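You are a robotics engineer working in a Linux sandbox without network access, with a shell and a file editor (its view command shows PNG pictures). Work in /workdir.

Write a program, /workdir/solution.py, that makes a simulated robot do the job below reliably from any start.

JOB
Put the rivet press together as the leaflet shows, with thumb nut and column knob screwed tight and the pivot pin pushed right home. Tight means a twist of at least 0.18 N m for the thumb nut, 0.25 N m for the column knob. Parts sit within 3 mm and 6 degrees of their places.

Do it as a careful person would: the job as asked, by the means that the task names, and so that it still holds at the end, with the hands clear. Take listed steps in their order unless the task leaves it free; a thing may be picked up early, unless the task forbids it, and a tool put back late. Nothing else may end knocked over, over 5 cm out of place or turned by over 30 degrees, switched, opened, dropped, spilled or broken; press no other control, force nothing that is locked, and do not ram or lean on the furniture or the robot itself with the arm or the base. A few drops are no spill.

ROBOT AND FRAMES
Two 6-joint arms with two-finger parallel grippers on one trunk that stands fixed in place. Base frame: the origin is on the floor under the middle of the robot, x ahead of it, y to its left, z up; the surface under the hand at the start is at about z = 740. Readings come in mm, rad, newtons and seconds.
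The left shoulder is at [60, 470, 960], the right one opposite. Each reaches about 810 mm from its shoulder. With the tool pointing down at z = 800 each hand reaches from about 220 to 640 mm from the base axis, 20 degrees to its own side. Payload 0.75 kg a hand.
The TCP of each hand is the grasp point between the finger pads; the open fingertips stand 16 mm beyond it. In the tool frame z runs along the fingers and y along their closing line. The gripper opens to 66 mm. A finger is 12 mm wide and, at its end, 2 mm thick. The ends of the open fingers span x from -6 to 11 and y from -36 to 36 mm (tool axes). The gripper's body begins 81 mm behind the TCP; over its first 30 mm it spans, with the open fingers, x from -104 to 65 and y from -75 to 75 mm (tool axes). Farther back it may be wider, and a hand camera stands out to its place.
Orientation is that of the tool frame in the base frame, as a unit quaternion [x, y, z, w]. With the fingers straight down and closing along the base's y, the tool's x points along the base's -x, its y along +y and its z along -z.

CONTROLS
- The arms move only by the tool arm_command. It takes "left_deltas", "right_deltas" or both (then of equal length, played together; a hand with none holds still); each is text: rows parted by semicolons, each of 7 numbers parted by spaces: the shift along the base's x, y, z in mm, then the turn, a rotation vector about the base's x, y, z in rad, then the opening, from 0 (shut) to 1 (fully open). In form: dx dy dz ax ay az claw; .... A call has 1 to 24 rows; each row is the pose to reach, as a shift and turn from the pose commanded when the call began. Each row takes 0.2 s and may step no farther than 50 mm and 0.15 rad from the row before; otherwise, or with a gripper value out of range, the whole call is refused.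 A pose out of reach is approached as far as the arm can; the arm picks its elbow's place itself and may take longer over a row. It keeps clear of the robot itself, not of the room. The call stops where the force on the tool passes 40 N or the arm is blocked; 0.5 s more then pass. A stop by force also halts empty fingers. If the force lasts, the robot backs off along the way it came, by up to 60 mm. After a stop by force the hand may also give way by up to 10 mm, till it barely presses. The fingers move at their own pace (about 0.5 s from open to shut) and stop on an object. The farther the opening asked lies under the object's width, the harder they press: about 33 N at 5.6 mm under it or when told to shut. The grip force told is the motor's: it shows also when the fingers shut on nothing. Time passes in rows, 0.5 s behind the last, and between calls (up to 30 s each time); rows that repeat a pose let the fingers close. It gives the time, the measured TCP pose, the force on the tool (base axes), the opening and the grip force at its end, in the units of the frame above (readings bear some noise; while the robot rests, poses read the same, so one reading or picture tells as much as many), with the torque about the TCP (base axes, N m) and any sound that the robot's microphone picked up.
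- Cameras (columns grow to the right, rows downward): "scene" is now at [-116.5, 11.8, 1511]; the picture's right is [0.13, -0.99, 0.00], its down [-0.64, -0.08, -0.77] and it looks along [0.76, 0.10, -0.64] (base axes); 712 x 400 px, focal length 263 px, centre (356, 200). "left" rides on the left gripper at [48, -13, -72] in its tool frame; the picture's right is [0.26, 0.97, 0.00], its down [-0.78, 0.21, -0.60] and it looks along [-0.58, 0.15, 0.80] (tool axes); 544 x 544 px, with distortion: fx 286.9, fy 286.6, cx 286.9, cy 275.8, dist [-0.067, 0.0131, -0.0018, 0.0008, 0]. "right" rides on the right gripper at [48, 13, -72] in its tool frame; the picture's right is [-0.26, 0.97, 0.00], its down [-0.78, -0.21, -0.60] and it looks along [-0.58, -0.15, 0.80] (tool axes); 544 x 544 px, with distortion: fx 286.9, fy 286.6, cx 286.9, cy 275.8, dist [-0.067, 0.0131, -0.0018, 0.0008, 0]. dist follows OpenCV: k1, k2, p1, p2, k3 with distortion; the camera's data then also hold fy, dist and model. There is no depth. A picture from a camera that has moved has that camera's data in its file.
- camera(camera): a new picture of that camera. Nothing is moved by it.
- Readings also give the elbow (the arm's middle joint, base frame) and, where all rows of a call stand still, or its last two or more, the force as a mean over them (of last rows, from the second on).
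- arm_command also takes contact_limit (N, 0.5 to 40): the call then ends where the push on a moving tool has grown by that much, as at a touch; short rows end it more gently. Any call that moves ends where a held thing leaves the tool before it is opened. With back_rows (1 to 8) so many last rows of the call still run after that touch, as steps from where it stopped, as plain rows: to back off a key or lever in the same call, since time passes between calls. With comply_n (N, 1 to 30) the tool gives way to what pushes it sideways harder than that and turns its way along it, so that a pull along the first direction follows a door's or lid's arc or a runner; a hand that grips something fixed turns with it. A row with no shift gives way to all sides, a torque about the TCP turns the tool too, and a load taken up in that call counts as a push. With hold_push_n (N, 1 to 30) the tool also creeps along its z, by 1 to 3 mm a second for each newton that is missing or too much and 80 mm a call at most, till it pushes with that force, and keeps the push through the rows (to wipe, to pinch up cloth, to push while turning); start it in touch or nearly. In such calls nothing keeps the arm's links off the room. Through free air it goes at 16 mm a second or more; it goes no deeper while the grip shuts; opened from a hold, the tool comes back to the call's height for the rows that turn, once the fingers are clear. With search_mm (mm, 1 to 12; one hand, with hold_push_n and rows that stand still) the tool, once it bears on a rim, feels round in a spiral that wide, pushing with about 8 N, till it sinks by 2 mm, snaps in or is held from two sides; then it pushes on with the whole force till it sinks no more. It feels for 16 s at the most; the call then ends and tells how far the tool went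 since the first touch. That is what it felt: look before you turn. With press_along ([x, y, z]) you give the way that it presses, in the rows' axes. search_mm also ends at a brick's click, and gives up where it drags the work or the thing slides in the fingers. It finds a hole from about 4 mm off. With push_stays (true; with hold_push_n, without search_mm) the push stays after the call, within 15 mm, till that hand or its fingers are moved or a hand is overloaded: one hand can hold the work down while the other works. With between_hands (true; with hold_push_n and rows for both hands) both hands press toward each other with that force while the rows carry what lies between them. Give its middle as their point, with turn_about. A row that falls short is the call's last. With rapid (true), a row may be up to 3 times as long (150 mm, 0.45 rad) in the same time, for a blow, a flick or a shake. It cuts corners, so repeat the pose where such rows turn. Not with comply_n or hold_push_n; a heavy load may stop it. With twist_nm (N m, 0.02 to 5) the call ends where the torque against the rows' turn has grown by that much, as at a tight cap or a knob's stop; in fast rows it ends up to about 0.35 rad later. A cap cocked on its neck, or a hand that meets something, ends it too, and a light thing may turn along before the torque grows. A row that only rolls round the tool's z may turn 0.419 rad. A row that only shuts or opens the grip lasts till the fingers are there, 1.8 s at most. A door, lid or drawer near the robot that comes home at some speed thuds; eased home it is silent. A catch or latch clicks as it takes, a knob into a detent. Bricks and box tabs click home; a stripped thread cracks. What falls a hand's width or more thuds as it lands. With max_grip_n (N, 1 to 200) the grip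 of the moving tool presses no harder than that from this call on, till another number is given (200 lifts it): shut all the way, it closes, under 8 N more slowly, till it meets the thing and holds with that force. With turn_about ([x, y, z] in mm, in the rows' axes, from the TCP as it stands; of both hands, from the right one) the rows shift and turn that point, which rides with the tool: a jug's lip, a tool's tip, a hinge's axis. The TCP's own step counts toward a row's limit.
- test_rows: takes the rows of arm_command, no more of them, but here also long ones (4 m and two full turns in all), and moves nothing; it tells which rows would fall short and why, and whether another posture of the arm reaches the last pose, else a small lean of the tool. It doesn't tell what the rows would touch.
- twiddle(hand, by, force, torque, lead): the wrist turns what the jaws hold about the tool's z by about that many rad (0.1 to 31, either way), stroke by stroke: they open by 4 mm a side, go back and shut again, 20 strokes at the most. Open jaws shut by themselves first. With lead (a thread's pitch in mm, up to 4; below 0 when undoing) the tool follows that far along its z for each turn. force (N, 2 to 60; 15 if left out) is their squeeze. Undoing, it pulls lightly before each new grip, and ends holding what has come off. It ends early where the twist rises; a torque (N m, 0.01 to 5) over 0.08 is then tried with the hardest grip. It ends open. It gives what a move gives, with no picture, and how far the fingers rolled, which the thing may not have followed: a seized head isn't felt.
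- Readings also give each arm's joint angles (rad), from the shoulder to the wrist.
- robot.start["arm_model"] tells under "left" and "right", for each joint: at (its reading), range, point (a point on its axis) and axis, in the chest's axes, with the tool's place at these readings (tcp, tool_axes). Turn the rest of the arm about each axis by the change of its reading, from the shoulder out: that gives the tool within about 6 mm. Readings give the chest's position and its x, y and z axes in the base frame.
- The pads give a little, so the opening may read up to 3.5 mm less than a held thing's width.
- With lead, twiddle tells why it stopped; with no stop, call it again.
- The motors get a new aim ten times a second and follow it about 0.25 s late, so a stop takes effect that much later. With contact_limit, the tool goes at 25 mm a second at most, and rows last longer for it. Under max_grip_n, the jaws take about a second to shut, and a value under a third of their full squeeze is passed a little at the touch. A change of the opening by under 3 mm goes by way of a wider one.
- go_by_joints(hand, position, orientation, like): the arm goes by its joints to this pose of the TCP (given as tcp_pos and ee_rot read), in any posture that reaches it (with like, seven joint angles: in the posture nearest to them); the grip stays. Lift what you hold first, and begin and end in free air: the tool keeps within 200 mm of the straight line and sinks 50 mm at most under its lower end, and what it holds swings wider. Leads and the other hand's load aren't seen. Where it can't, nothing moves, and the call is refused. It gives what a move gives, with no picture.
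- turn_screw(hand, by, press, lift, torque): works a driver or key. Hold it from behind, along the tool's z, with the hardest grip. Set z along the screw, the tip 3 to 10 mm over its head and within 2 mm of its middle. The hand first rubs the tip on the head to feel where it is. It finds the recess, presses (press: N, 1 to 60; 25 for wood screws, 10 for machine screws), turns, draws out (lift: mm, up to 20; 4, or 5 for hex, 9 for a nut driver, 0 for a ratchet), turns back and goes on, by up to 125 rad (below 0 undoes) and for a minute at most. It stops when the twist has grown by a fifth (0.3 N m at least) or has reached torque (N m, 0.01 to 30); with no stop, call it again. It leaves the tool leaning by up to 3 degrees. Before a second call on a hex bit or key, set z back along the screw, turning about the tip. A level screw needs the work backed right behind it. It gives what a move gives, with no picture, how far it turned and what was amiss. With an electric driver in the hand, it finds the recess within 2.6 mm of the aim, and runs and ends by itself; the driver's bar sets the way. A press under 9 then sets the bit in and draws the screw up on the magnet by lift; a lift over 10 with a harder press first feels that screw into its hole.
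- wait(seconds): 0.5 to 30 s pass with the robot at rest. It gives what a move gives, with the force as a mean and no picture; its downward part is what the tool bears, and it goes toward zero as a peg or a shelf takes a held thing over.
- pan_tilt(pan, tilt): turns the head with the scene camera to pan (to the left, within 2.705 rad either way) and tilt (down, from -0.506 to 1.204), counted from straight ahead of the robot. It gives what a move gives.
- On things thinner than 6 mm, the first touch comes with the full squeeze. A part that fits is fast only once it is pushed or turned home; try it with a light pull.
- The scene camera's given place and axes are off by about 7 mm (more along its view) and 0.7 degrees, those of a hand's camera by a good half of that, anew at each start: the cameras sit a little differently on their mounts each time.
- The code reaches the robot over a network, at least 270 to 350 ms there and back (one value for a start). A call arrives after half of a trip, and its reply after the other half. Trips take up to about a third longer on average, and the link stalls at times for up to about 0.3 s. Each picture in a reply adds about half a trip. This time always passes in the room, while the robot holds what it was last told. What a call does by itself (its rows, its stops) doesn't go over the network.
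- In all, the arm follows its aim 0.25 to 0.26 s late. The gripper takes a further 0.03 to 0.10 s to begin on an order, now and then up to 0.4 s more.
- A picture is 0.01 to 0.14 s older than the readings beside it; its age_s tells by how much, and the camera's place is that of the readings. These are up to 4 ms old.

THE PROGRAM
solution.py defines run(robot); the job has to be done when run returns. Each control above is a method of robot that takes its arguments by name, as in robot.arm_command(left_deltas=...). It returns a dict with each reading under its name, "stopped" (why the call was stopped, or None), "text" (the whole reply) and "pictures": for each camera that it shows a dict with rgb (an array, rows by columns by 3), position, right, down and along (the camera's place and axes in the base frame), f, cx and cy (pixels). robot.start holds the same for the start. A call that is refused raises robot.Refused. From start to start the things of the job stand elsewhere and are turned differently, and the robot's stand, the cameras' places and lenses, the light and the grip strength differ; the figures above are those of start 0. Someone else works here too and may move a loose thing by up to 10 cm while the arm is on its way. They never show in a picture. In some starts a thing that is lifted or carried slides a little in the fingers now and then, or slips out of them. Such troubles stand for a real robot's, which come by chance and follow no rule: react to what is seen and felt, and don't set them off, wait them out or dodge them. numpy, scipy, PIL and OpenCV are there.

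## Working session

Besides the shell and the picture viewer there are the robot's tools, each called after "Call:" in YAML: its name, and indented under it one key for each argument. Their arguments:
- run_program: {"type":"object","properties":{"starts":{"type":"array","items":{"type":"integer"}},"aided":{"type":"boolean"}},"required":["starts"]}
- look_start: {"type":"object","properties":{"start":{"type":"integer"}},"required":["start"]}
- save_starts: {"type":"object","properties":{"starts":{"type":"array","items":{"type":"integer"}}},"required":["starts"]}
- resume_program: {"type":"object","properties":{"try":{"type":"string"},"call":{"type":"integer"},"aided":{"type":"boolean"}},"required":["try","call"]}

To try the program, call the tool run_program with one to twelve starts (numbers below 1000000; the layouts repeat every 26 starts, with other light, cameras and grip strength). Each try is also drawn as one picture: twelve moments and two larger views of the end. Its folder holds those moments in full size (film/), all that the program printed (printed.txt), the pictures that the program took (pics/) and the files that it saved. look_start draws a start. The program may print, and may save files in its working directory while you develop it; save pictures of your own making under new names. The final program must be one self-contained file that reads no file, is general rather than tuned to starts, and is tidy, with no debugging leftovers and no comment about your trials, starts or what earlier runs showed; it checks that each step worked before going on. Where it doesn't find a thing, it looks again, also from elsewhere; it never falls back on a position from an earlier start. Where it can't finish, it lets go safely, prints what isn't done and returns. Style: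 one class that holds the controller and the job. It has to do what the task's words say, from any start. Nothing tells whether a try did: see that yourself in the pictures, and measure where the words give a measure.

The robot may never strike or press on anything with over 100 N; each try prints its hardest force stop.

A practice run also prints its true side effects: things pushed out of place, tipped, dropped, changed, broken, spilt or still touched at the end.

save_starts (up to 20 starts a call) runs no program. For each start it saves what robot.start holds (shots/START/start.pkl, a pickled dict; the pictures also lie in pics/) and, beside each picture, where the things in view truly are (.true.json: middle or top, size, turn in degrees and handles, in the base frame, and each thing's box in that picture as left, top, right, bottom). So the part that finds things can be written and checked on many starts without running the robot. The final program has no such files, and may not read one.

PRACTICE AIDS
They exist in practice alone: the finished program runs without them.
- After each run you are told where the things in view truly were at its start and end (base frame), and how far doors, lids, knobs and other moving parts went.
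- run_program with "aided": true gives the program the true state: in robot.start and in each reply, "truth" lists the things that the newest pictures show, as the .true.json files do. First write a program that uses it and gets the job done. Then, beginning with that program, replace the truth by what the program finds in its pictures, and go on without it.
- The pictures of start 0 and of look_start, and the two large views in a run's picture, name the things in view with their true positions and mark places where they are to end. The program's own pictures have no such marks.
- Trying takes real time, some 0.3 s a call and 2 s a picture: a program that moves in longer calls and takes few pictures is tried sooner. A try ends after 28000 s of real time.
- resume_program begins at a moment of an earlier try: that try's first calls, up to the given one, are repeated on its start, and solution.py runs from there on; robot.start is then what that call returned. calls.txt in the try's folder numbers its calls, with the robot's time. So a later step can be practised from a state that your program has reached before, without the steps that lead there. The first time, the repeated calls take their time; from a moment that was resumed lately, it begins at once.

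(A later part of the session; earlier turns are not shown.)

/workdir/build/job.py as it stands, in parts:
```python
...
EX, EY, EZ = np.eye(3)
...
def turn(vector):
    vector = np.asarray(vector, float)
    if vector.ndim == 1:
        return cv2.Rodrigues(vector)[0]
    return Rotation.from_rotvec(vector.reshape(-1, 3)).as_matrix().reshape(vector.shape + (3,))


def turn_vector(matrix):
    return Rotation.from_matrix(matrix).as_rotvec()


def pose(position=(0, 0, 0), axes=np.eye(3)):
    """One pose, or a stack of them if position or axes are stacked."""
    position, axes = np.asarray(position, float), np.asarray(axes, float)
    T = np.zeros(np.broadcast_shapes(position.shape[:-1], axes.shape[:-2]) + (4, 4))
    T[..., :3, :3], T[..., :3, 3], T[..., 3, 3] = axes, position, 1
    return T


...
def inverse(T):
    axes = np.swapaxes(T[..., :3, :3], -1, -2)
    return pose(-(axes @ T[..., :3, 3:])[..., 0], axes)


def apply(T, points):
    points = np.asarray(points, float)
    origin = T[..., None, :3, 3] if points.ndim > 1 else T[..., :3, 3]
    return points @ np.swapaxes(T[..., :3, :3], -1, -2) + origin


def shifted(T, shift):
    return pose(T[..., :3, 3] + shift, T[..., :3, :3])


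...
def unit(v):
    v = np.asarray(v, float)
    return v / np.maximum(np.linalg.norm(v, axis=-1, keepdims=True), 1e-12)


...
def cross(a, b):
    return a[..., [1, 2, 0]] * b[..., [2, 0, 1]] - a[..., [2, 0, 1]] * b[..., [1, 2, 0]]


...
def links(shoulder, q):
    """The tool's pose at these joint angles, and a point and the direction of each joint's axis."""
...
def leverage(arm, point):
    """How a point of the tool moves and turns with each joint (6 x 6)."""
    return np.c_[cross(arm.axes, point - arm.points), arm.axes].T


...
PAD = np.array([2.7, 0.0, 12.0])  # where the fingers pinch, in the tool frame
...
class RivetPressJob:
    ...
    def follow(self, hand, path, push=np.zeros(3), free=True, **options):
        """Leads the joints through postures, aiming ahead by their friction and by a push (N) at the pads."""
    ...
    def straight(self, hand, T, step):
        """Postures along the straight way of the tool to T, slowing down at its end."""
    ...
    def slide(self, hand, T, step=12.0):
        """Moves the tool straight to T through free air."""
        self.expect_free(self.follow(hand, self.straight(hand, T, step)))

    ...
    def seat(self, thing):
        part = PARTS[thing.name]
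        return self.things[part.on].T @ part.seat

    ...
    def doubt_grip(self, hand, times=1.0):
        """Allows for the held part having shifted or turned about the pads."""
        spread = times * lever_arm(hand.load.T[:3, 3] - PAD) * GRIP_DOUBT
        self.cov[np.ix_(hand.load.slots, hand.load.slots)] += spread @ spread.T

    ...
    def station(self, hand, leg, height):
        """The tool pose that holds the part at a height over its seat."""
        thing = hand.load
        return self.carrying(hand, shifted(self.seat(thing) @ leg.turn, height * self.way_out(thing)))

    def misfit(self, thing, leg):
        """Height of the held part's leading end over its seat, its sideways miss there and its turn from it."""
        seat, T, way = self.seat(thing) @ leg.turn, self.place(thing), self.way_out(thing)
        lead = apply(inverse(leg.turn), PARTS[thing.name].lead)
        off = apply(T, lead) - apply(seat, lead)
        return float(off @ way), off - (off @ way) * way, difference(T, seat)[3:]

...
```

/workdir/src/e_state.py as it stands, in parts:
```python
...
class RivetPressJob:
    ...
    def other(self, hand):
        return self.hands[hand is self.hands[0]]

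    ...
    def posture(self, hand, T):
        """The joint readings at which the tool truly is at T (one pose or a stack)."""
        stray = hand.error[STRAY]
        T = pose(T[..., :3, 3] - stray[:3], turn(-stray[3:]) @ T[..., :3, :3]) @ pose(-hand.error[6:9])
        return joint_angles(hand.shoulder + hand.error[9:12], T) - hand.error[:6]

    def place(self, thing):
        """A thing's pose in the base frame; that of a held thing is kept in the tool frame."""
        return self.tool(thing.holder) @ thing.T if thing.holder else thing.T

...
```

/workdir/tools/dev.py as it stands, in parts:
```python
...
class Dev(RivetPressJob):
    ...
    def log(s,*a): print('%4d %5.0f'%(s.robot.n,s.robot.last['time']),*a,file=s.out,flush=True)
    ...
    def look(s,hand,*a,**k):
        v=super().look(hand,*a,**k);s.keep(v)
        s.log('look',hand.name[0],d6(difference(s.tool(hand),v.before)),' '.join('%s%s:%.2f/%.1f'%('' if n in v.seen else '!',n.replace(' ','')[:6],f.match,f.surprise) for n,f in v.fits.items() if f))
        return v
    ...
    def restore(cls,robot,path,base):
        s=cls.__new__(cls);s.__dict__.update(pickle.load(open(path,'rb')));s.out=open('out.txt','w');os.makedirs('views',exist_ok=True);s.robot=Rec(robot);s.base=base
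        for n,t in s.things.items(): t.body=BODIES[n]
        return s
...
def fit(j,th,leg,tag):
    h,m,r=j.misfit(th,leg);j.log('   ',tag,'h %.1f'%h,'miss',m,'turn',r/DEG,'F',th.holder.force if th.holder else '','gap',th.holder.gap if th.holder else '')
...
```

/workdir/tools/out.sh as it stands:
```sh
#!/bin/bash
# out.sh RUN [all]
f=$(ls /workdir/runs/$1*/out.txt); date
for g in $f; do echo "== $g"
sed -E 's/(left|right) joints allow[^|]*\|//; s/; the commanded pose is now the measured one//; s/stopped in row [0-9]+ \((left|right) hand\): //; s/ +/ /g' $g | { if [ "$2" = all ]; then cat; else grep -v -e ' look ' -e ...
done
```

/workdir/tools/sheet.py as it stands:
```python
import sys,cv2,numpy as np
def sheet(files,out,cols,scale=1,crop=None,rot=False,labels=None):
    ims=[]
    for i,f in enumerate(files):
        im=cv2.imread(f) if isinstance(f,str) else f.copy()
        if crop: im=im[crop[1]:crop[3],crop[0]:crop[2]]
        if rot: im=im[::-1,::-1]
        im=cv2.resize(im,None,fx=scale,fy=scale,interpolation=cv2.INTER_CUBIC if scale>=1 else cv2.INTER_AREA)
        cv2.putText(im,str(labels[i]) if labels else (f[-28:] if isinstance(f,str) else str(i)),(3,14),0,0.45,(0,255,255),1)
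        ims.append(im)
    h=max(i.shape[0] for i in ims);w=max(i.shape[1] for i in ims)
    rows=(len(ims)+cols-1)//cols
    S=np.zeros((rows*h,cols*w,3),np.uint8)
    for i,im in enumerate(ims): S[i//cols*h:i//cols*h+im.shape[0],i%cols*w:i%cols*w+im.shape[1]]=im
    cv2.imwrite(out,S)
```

```bash
cd /workdir; tools/out.sh 020 | cut -d' ' -f4-
```

```text
17:42:01 UTC 2026

go [-0. -0. 0. -0. 0. -0.] [-1.8 2.9 12.3 -5.9 8.1 -2.9] [-4.1 0.3 10. 0.4 9.4 -5.6] [-3.5 2.1 7.5 -0.9 13. -5.4]
idle [-0. -0. 0. -0. 0. -0.] [-1.5 5.3 9.1 -1.3 8.7 -3.4] [-4. 1.3 8.1 0.4 10.3 -5.5] [-3.5 4.1 5.5 -0.9 13. -5.4]
idle [-0. -0. 0. -0. 0. -0.] [-1.3 6. 7.6 -1.3 9.5 -3.2] [-2.3 1.7 7.9 -1. 8.3 -3.2] [-3.5 4.1 3.5 -0.9 11. -5.4]
idle [-0. -0. 0. -0. 0. -0.] [-0.7 5.3 8.4 -2.4 6.7 -2.5] [-2. 2.5 6.4 -1.1 9.1 -2.9] [-1.5 4.1 3.5 -0.9 11. -5.4]
idle [-0. -0. 0. -0. 0. -0.] [ 0. 4.3 9.6 -3.4 3.8 -1.6] [-1.9 3.6 4.6 -1.1 9.7 -2.8] [-1.5 5.1 2.5 -0.9 11. -5.4]
idle [-0. -0. 0. -0. 0. -0.] [ 0. 5.9 7. -3.4 4.9 -1.6] [-1.9 4.6 3.1 -0.7 10.1 -5.7] [-1.5 5.1 2.5 -0.9 11. -5.4]
idle [-0. -0. 0. -0. 0. -0.] [ 0.1 7. 5.5 -3.4 5.3 -1.5] [-1.5 5.9 1.6 -0.9 10.4 -5.2] [-1.5 7.1 0.5 -0.9 9. -5.4]
mid [ -3. -19. 9. -3. 4.5 -4. ] [-0.8 7. 10.8 -1.3 5.3 -2.8] [-4. 5.6 3. 2.6 14.9 -8.4] [-3.5 7.1 2.5 1.1 16. -8.4]
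q1 [ 0. -19. 9. -3. 4.5 -4. ] [-0. 6.9 13.2 -2.1 4.7 -2.1] [-3.9 5.7 3.5 2.3 14.2 -6.3] [-3.5 7.1 2.5 3.1 16. -8.4]
q1 [ 0.6 -19. 9. -3. 4.5 -4. ] [-0.1 6.5 14.3 -2.1 4.1 -2.1] [-3.7 5.1 4.5 2.2 13.8 -6.1] [-3.5 5.1 2.5 3.1 14. -8.4]
q1 [ 1.2 -19. 9. -3. 4.5 -4. ] [ 0.1 5.7 15.6 -2. 3.5 -2. ] [-0.7 3.2 7.4 0.3 11.1 -2.2] [-1.5 5.1 3.5 3.1 14. -5.4]
q1 [ 1.8 -19. 9. -3. 4.5 -4. ] [ 0.2 5.5 16.3 -2. 3.1 -1.9] [-0.9 3.7 6.9 1.3 12.8 -2.8] [-1.5 5.1 3.5 3.1 14. -5.4]
q1 [ 2.4 -19. 9. -3. 4.5 -4. ] [ 0.3 5.2 16.5 -2. 3.2 -1.7] [-0.7 3.5 7.2 1.2 12.7 -2.6] [-1.5 5.1 5.5 3.1 14. -5.4]
q1 [ 3. -19. 9. -3. 4.5 -4. ] [ 0.5 5.9 15. -2. 4. -1.5] [-0.8 3.4 7.8 2. 12.2 -7.6] [-1.5 5.1 5.5 3.1 13. -8.4]
q1 [ 3.6 -19. 9. -3. 4.5 -4. ] [ 0.6 5.6 15.4 -2. 3.8 -1.4] [-0.6 3.3 8.3 1.9 11.8 -7.4] [-1.5 5.1 5.5 3.1 13. -8.4]
q1 [ 4.2 -19. 9. -3. 4.5 -4. ] [ 0.9 5.1 16.3 -2.1 3.5 -3.8] [ -1. 2.8 9.5 3.6 8.6 -10.2] [ 0.5 5.1 7.5 3.1 11. -8.4]
q1 [ 4.8 -19. 9. -3. 4.5 -4. ] [ 0.9 5. 16.1 -2.1 3.8 -3.8] [ -1. 2.4 10.3 3.5 8.1 -10.2] [ 0.5 4.1 7.5 1.1 11. -8.4]
q1 [ 5.4 -19. 9. -3. 4.5 -4. ] [ 0.3 5.2 15.1 -0.3 5.4 -6.4] [-0.8 2.3 10.9 3.5 7.7 -9.9] [ 0.5 4.1 7.5 1.1 9. -8.4]
q1 [ 6. -19. 9. -3. 4.5 -4. ] [ 1.7 4.7 14.9 -0.3 6.1 -7.7] [-0.1 3.5 8.6 2. 11.4 -8.7] [ 0.5 4.1 9.5 1.1 9. -8.4]
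q1 [ 6.6 -19. 9. -3. 4.5 -4. ] [ 1.5 3.5 16.3 0.5 4.1 -8.1] [ 0.1 3.3 8.9 2. 11.3 -8.5] [ 0.5 4.1 9.5 1.1 9. -8.4]
q2 [ 3.6 0. 9. -3. 4.5 -4. ] [ 2.7 4.3 14.4 -3.2 3.5 -6.2] [ 0.4 1.9 11.4 0.9 8.3 -7.6] [ 0.5 4.1 9.5 1.1 9. -6.4]
q2 [ 3.6 0.6 9. -3. 4.5 -4. ] [ 3. 4.6 14.4 -4.8 7. -7.4] [ 0.8 2.4 11.8 -0.5 5.6 -4.7] [ 0.5 4.1 9.5 1.1 6. -8.4]
q2 [ 3.6 1.2 9. -3. 4.5 -4. ] [ 3.2 4.8 14. -4.8 7.2 -7.2] [ 1.2 3. 11.9 -0.3 5. -6.2] [ 0.5 4.1 10.5 1.1 6. -8.4]
q2 [ 3.6 1.8 9. -3. 4.5 -4. ] [ 3.2 5.3 15.5 -4.8 5.1 -7.3] [ 0.4 3.2 12.8 -4.8 5.3 -3.1] [ 0.5 5.1 10.5 -3.9 7. -5.4]
q2 [ 3.6 2.4 9. -3. 4.5 -4. ] [ 3.2 5.2 15.3 -4.8 5.4 -7.3] [ 1.6 3.5 13.8 -5.2 4.1 -1.7] [ 1.5 5.1 10.5 -3.9 7. -3.4]
q2 [ 3.6 3. 9. -3. 4.5 -4. ] [ 3.3 5.2 16.4 -4.8 4.4 -7.2] [ 1.9 4.1 13.9 -4.4 5.2 -1.8] [ 1.5 5.1 10.5 -3.9 7. -3.4]
q2 [ 3.6 3.6 9. -3. 4.5 -4. ] [ 2.9 7.2 13.5 -3.7 7.9 -7.7] [ 2.2 4.2 14.1 -4.5 4.9 -1.4] [ 1.5 7.1 10.5 -3.9 7. -3.4]
q2 [ 3.6 4.2 9. -3. 4.5 -4. ] [ 3. 7.5 13.3 -3.7 7.8 -7.6] [ 2.2 4.4 14.5 -4.5 4.3 -1.4] [ 1.5 7.1 10.5 -3.9 7. -3.4]
q2 [ 3.6 4.8 9. -3. 4.5 -4. ] [ 2. 7.3 15. -2.9 4.5 -8.8] [ 2.6 4.6 14.8 -4.6 3.8 -1. ] [ 1.5 7.1 10.5 -5.9 7. -3.4]
q2 [ 3.6 5.4 9. -3. 4.5 -4. ] [ 2.6 8.4 14.6 -3.7 5.7 -8.1] [ 2.1 5.3 14.3 2.1 5.8 -6.4] [ 3.5 7.1 10.5 1.1 7. -6.4]
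q2 [ 3.6 6. 9. -3. 4.5 -4. ] [ 2.6 8.1 16.3 -3.7 4.2 -8.2] [ 2.1 5.5 14.4 2.1 5.5 -6.4] [ 1.5 9.1 10.5 1.1 7. -6.4]
q2 [ 3.6 6.6 9. -3. 4.5 -4. ] [ 2.7 8.1 17.4 -3.7 3.1 -8.1] [ 2. 10.2 10.3 1.8 9.3 -6.3] [ 1.5 11.1 10.5 1.1 9. -6.4]
q3 [ 3.6 -12.4 -0. -3. 4.5 -4. ] [ 2.3 7.5 11.3 -1.3 4.4 -10.6] [ 2.8 9.4 5.4 -1.5 14. -4.2] [ 1.5 11.1 2.5 1.1 16. -6.4]
q3 [ 3.6 -12.4 -1.2 -3. 4.5 -4. ] [ 2.2 8.1 9.5 -1.4 5.6 -10.6] [ 2.8 10.2 2.4 -1.4 16.2 -4.3] [ 1.5 11.1 0.5 1.1 16. -6.4]
q3 [ 3.6 -12.4 -2.4 -3. 4.5 -4. ] [ 3. 9.4 6. -3.2 7. -9.4] [ 1.9 9.7 -0.6 0.2 17. -6. ] [ 1.5 11.1 -3.5 -0.9 18. -5.4]
q3 [ 3.6 -12.4 -3.6 -3. 4.5 -4. ] [ 2.3 8.1 3.8 -1.6 6.8 -8.5] [ 2.4 9.2 -3. -0.8 18.1 -5.1] [ 1.5 11.1 -4.5 -0.9 20. -5.4]
q3 [ 3.6 -12.4 -4.8 -3. 4.5 -4. ] [ 2.1 8.7 2. -1.6 8. -8.6] [ 2. 9.8 -4.9 -0.7 19.5 -5.6] [ 1.5 11.1 -6.5 -2.9 20. -5.4]
q3 [ 3.6 -12.4 -6. -3. 4.5 -4. ] [ 2. 8.8 0.9 -1.7 9. -8.7] [ 2.4 9. -4.1 -1.7 17.6 -4.8] [ 1.5 11.1 -6.5 -2.9 20. -5.4]
q3 [ 3.6 -12.4 -7.2 -3. 4.5 -4. ] [ 2.1 9.4 -1.1 -1.7 10.4 -8.4] [ 0.8 9.3 -5.8 3.2 17.4 -8.5] [ 1.5 11.1 -8.5 3.1 18. -8.4]
q3 [ 3.6 -12.4 -8.4 -3. 4.5 -4. ] [ 1.7 8.6 -2.6 -1.7 12.6 -8.8] [ 0.6 9.7 -7.4 3.3 18.6 -8.8] [ 0.5 11.1 -8.5 3.1 18. -8.4]
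q3 [ 3.6 -12.4 -9.6 -3. 4.5 -4. ] [ 1.7 6.8 -0.4 -2.9 5.1 -4.3] [ 0.6 9.2 -7.4 2.3 17.2 -8.3] [ 0.5 11.1 -8.5 3.1 18. -8.4]
q3 [ 3.6 -12.4 -10.8 -3. 4.5 -4. ] [ 1.7 6.7 -0.9 -2.9 5.6 -4.2] [ 1.2 8.6 -6.8 -6.2 11.3 -2.9] [ 0.5 11.1 -8.5 -5.9 13. -5.4]
q3 [ 3.6 -12.4 -12. -3. 4.5 -4. ] [ 1.7 6. -0.5 -2.9 5.9 -4.2] [ 1.3 8.5 -6.4 -5.9 11. -4.8] [ 0.5 11.1 -8.5 -5.9 13. -5.4]
q3 [ 3.6 -12.4 -13.2 -3. 4.5 -4. ] [ 1.9 7.3 -2.9 -2.9 7. -4. ] [ 1.6 8.4 -6.6 -6. 11.3 -4.5] [ 1.5 11.1 -8.5 -5.9 13. -5.4]
q5 [ 3.6 -12.4 -4.2 -3. -0. -4. ] [ 1.7 7.5 -1.8 -2.1 4. -4.4] [ 1.2 9.2 -5.9 -5.6 5.4 -4.9] [ 1.5 9.1 -6.5 -5.9 6. -3.4]
q5 [ 3.6 -12.4 -4.2 -3. -1.2 -4. ] [ 1.7 7. -0.7 -2.1 3.3 -4.4] [ 1.6 9.1 -6. -6. 5.6 -2.4] [ 1.5 9.1 -6.5 -3.9 6. -3.4]
q5 [ 3.6 -12.4 -4.2 -3. -2.4 -4. ] [ 2. 7. -0.7 -2.1 3.3 -4.2] [ 1.3 9.2 -6.6 -5. 7.8 -3.3] [ 1.5 9.1 -6.5 -3.9 7. -3.4]
q5 [ 3.6 -12.4 -4.2 -3. -3.6 -4. ] [ 1.9 6.4 0.3 -1.3 1.1 -4.5] [ 0.6 8.4 -5.7 -2.5 6.9 -5. ] [ 1.5 9.1 -6.5 -3.9 7. -3.4]
q5 [ 3.6 -12.4 -4.2 -3. -4.8 -4. ] [ 2.2 7.2 -2.1 -1.3 2.7 -4.1] [ 1.3 9.2 -7.3 -5.9 6.7 -2.9] [ 1.5 9.1 -6.5 -5.9 6. -3.4]
q5 [ 3.6 -12.4 -4.2 -3. -6. -4. ] [ 2.2 7.6 -3.5 -1.3 3.6 -4.1] [ 2.1 8.4 -5.8 -7.1 4.1 -1.4] [ 1.5 9.1 -6.5 -5.9 6. -1.4]
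q5 [ 3.6 -12.4 -4.2 -3. -7.2 -4. ] [ 2.7 7.8 -3.4 -3.4 -1.8 -3.3] [ 2.3 8.6 -6.3 -7.2 4.6 -1.3] [ 1.5 9.1 -6.5 -5.9 6. -1.4]
q5 [ 3.6 -12.4 -4.2 -3. -8.4 -4. ] [ 2.8 8. -3.9 -3.4 -1.7 -3.2] [ 2.6 8. -5.8 -7.3 4.6 -0.9] [ 1.5 9.1 -6.5 -5.9 6. -1.4]
q5 [ 3.6 -12.4 -4.2 -3. -9.6 -4. ] [ 2.7 6.8 -2.4 -2.6 -3.7 -3.5] [ 3.1 8.2 -6.4 -7.4 5.1 -0.4] [ 3.5 9.1 -8.5 -5.9 6. -1.4]
q5 [ 3.6 -12.4 -4.2 -3. -10.8 -4. ] [ 2.4 6.9 -3. -1.8 -5.1 -4. ] [ 2.7 7.2 -5.2 -6.1 2.2 -1.3] [ 3.5 9.1 -8.5 -5.9 6. -1.4]
q5 [ 3.6 -12.4 -4.2 -3. -12. -4. ] [ 2.4 7. -2.8 -1.8 -5.4 -4. ] [ 3.2 8. -6.8 -5. -4.1 0.7] [ 3.5 9.1 -8.5 -3.9 -3. -1.4]
q5 [ 3.6 -12.4 -4.2 -3. -13.2 -4. ] [ 2.9 5.8 -1.2 -1.8 -5.8 -3.5] [ 3.4 7.8 -6.4 -5. -4.2 0.9] [ 3.5 9.1 -8.5 -3.9 -3. -1.4]
```

```bash
cd /workdir; cat > solution.py <<'E'
import sys;sys.path[:0]=['/workdir/tools']
from dev import *
def rub(j,h,T,way,force,pattern):
    q=j.posture(h,T);arm=links(h.shoulder,q);J=leverage(arm,apply(arm.tool,PAD))[:3,3:5]
    side=unit(cross(way,J[:,1]));B=np.array([side,cross(side,way)])
    path=np.tile(q,(len(pattern),1));path[:,3:5]+=np.linalg.solve(B@J,np.array(pattern).T).T
    return j.follow(h,path,push=-force*way,free=False)
def run(robot):
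    j=Dev.restore(robot,'/workdir/runs/015_start10/cp_b.pkl',57);R=np.random.default_rng(1)
    try:
        th=j.things['die'];h=th.holder;leg=Record(turn=inverse(j.seat(th))@j.place(th));leg.turn=pose(axes=turn(EZ*turn_vector(leg.turn[:3,:3])[2]));d=14
        t=np.arange(24)/23;a=2*np.pi*3*t
        P={'still':[(0,0)]*5,'spiral':np.c_[1.5*np.cos(a),np.sin(a)]*(.5+2*t)[:,None],'raster':np.c_[2.5*np.sin(2*np.pi*t),2*np.sin(2*np.pi*4*t)],'fast':np.c_[2.5*np.sin(2*np.pi*t),2*(-1)**np.arange(24)]}
        for k in range(32):
            name=list(P)[k%4];off=np.r_[R.normal(size=2)*(.3 if k%4==0 else .8),0]
            j.follow(h,j.straight(h,shifted(j.station(h,leg,d+12),off),5),free=False);j.slide(h,shifted(j.station(h,leg,d+2),off),2.5);h0,m0,_=j.misfit(th,leg)
            pat=np.array(P[name],float);pat[-2:]=0
            rub(j,h,shifted(j.station(h,leg,d),off),EZ,3.5,pat);h1,m1,_=j.misfit(th,leg)
            j.log(name,'off',off[:2],'before %.1f'%h0,m0[:2],'after %.1f'%h1,m1[:2],'F',h.force,h.gap)
            if k%8==7: j.doubt_grip(h,.5);j.look(h);j.look(j.other(h));fit(j,th,leg,'seen')
    except Exception: j.log(traceback.format_exc())
E
```

```text
(no output)
```

Call:
resume_program:
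  try: "015_start10"
  call: 57

```text
start 10: the program ran to its end; ended at 402 s after 104 calls; force stops 0; side effects: press die is still touched; picture: runs/021_start10/film.png
truly, at the start (base frame, mm): press foot middle [392.0, 72.0, 805.0], turned -117.0 degrees; brass die middle [408.0, 409.0, 754.0], turned 76.0 degrees; edge guide middle [383.0, 278.0, 756.0], turned -150.0 degrees; column spacer middle [467.0, 459.0, 781.0], turned -45.0 degrees; press head middle [607.0, 81.0, 784.0], turned -12.0 degrees; return spring middle [543.0, -99.0, 762.0], turned 127.0 degrees; press ram middle [496.0, -362.0, 785.0], turned -4.0 degrees; press lever middle [543.0, -245.0, 785.0], turned -90.0 degrees; pivot pin middle [478.0, -159.0, 765.0], turned 156.0 degrees; thumb nut middle [512.0, 250.0, 767.0], turned 138.0 degrees; column knob middle [569.0, 365.0, 764.0], turned 52.0 degrees; die board middle [554.0, 352.0, 750.0], turned -91.0 degrees; ram board middle [543.0, -170.0, 759.0], turned -90.0 degrees; leaflet middle [802.0, 151.0, 873.0], turned -89.0 degrees
truly, at the end (base frame, mm): press foot middle [392.0, 72.0, 805.0], turned -117.0 degrees; brass die middle [345.0, 96.0, 794.0], turned 44.0 degrees; edge guide middle [383.0, 278.0, 756.0], turned -150.0 degrees; column spacer middle [467.0, 459.0, 781.0], turned -45.0 degrees; press head middle [607.0, 81.0, 784.0], turned -12.0 degrees; return spring middle [543.0, -99.0, 762.0], turned 127.0 degrees; press ram middle [496.0, -362.0, 785.0], turned -4.0 degrees; press lever middle [543.0, -245.0, 785.0], turned -90.0 degrees; pivot pin middle [478.0, -159.0, 765.0], turned 156.0 degrees; thumb nut middle [512.0, 250.0, 767.0], turned 138.0 degrees; column knob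 middle [569.0, 365.0, 764.0], turned 52.0 degrees; ram board middle [543.0, -170.0, 759.0], turned -90.0 degrees; die board middle [554.0, 352.0, 750.0], turned -91.0 degrees; leaflet middle [802.0, 151.0, 873.0], turned -89.0 degrees
```

```bash
cd /workdir; tools/out.sh 021 | cut -d' ' -f4-
```

```text
17:48:28 UTC 2026

still off [0.1 0.2] before 15.2 [0.9 0.7] after 13.8 [1. 1.] F [ 1.5 -1.6 8.3] 20.3
spiral off [ 0.3 -1. ] before 17.0 [ 1.5 -0.9] after 9.1 [-0.9 1.5] F [ 0.4 1.5 -0.1] 20.2
raster off [0.7 0.4] before 15.6 [-0.5 0.7] after 9.2 [-1.9 3.8] F [-0.5 -1.2 2.1] 19.9
fast off [-0.4 0.5] before 14.2 [-1.9 2.1] after 13.9 [1.4 0.2] F [-0.8 2.4 2.9] 20.0
still off [0.1 0.1] before 18.5 [ 1.7 -1.7] after 13.7 [ 0.5 -0.2] F [-0.3 0.9 5.7] 20.0
spiral off [0. 0.4] before 15.5 [ 0.3 -0. ] after 10.0 [-1.7 2.9] F [ 1.5 -0.5 1.2] 19.9
raster off [-0.6 -0.1] before 16.6 [-0.1 0.7] after 9.8 [-1.5 3.2] F [2. 0.9 1.9] 20.3
fast off [-0.4 0.5] before 16.2 [-0.8 -0.9] after 8.7 [-1.6 3.8] F [ 1.7 -1. 2.7] 20.3
seen h 8.4 miss [-2.7 3.9 -0. ] turn [ 0.1 0.6 -0.1] F [ 1.7 -1. 2.7] gap 20.3
still off [ 0. -0.1] before 15.2 [0.1 1.4] after 13.0 [0.2 0.6] F [ 2.9 -2.9 2.9] 20.3
spiral off [-0.6 -0.2] before 16.5 [-0. -0.7] after 13.1 [-0.6 -0.6] F [-1. 1.4 2.8] 20.3
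raster off [ 0. -0.2] before 15.7 [ 0.3 -0.2] after 10.1 [0. 0.1] F [-1.4 2. 0. ] 20.3
fast off [1. 0.8] before 15.6 [1. 0.6] after 10.1 [-2.7 3.7] F [-0.3 -0.8 -2.3] 20.3
still off [-0.8 -0.6] before 17.0 [-1. -0.2] after 13.5 [-0.6 -1.2] F [-2.4 3.9 2.4] 20.3
spiral off [-0.1 -0.3] before 18.5 [ 1.4 -2.8] after 12.3 [-1.1 1. ] F [ 0.9 1.1 11.2] 20.3
raster off [0.2 0.2] before 14.4 [-1.1 1. ] after 10.8 [-1.9 2.7] F [-0.1 -1.5 3.7] 20.3
fast off [ 1.7 -0.9] before 16.8 [ 1.8 -1.5] after 12.6 [ 2.2 -1.3] F [-2.3 2.1 5.8] 20.3
seen h 11.5 miss [ 2.6 -3.1 0. ] turn [-2.1 -0.1 0.1] F [-2.3 2.1 5.8] gap 20.3
still off [-0.1 0.6] before 13.8 [-0.6 1.1] after 13.5 [-0.9 1.3] F [ 2.1 -3.4 -1. ] 20.3
spiral off [0.5 0.5] before 17.5 [1. 0.5] after 7.7 [-3.3 4.2] F [-0.7 2.2 1.2] 20.3
raster off [-0.4 -1.3] before 16.1 [-0.5 -0.6] after 11.4 [-0.4 -0.6] F [-0.4 2.2 2.7] 20.3
fast off [0.1 0.1] before 15.2 [0.3 0.1] after 8.7 [-3.2 2.9] F [ 0.6 -0.4 0. ] 20.3
still off [-0.4 -0.2] before 16.5 [ 0.5 -0.2] after 11.1 [-1.3 0.6] F [-2.9 4.8 0.8] 20.3
spiral off [-0.1 -0.8] before 16.7 [-1.2 -0.6] after 11.1 [ 0.4 -0.6] F [-1.3 2.5 8.7] 20.3
raster off [-0.1 0.1] before 16.0 [0.4 0.3] after 8.1 [-2.3 2.7] F [-0.5 0.8 0.8] 20.3
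fast off [ 0. -0.4] before 18.0 [ 0.8 -1.7] after 6.9 [-2.5 2.2] F [0.8 1.2 0.5] 20.3
seen h 6.1 miss [-2. 2.3 -0. ] turn [ 0.6 0.3 -0.1] F [0.8 1.2 0.5] gap 20.3
still off [0.2 0.3] before 14.2 [0.2 0.9] after 10.6 [-1.7 1.5] F [ 2.5 -3.3 -1.2] 20.3
spiral off [ 0.3 -0.7] before 15.1 [-0.7 -0. ] after 10.5 [ 0. -0.5] F [-1.5 1.3 -0.6] 20.3
raster off [ 0.6 -0.4] before 16.4 [ 1. -1.7] after 8.8 [-2. 2.9] F [-0.7 -0.6 0.4] 20.3
fast off [ 0.7 -0.9] before 18.6 [ 2.7 -2.9] after 8.4 [-1.9 2.3] F [1.6 1.8 0.5] 20.3
still off [ 0.3 -0. ] before 15.8 [ 1.2 -0.4] after 10.2 [-0.6 1.7] F [ 0.5 -0.8 1.1] 20.3
spiral off [-1. -0.3] before 14.5 [-3.1 1.5] after 9.0 [-1.8 2.3] F [0. 0.8 0.1] 20.3
raster off [0. 0.2] before 16.9 [1.4 0.7] after 10.5 [-0.6 0.7] F [-0.3 2.8 -0.6] 20.3
fast off [-0.8 -0.9] before 16.7 [-0.5 -2.2] after 10.6 [-2.9 1.6] F [ 2.4 -2.7 -1.1] 20.3
seen h 10.0 miss [-2.6 1.6 -0. ] turn [-0.3 -0.2 0.6] F [ 2.4 -2.7 -1.1] gap 20.3
```

```bash
cd /workdir; wc -l src/*.py tools/*.py; cat solution.py
```

```text
  278 src/a_geom.py
  203 src/b_see.py
  126 src/c_arm.py
  115 src/d_parts.py
  148 src/e_state.py
  182 src/f_move.py
   33 src/g_view.py
  116 src/h_plan.py
   54 src/i_handle.py
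   64 src/j_mount.py
   12 tools/build.py
  135 tools/dev.py
   42 tools/dimfit.py
   97 tools/ex.py
   19 tools/fr.py
   12 tools/jl.py
   27 tools/kin.py
    7 tools/lay.py
   15 tools/sheet.py
   10 tools/show.py
   14 tools/torq.py
   12 tools/truths.py
 1721 total
import sys;sys.path[:0]=['/workdir/tools']
from dev import *
def rub(j,h,T,way,force,pattern):
    q=j.posture(h,T);arm=links(h.shoulder,q);J=leverage(arm,apply(arm.tool,PAD))[:3,3:5]
    side=unit(cross(way,J[:,1]));B=np.array([side,cross(side,way)])
    path=np.tile(q,(len(pattern),1));path[:,3:5]+=np.linalg.solve(B@J,np.array(pattern).T).T
    return j.follow(h,path,push=-force*way,free=False)
def run(robot):
    j=Dev.restore(robot,'/workdir/runs/015_start10/cp_b.pkl',57);R=np.random.default_rng(1)
    try:
        th=j.things['die'];h=th.holder;leg=Record(turn=inverse(j.seat(th))@j.place(th));leg.turn=pose(axes=turn(EZ*turn_vector(leg.turn[:3,:3])[2]));d=14
        t=np.arange(24)/23;a=2*np.pi*3*t
        P={'still':[(0,0)]*5,'spiral':np.c_[1.5*np.cos(a),np.sin(a)]*(.5+2*t)[:,None],'raster':np.c_[2.5*np.sin(2*np.pi*t),2*np.sin(2*np.pi*4*t)],'fast':np.c_[2.5*np.sin(2*np.pi*t),2*(-1)**np.arange(24)]}
        for k in range(32):
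            name=list(P)[k%4];off=np.r_[R.normal(size=2)*(.3 if k%4==0 else .8),0]
            j.follow(h,j.straight(h,shifted(j.station(h,leg,d+12),off),5),free=False);j.slide(h,shifted(j.station(h,leg,d+2),off),2.5);h0,m0,_=j.misfit(th,leg)
            pat=np.array(P[name],float);pat[-2:]=0
            rub(j,h,shifted(j.station(h,leg,d),off),EZ,3.5,pat);h1,m1,_=j.misfit(th,leg)
            j.log(name,'off',off[:2],'before %.1f'%h0,m0[:2],'after %.1f'%h1,m1[:2],'F',h.force,h.gap)
            if k%8==7: j.doubt_grip(h,.5);j.look(h);j.look(j.other(h));fit(j,th,leg,'seen')
    except Exception: j.log(traceback.format_exc())
```

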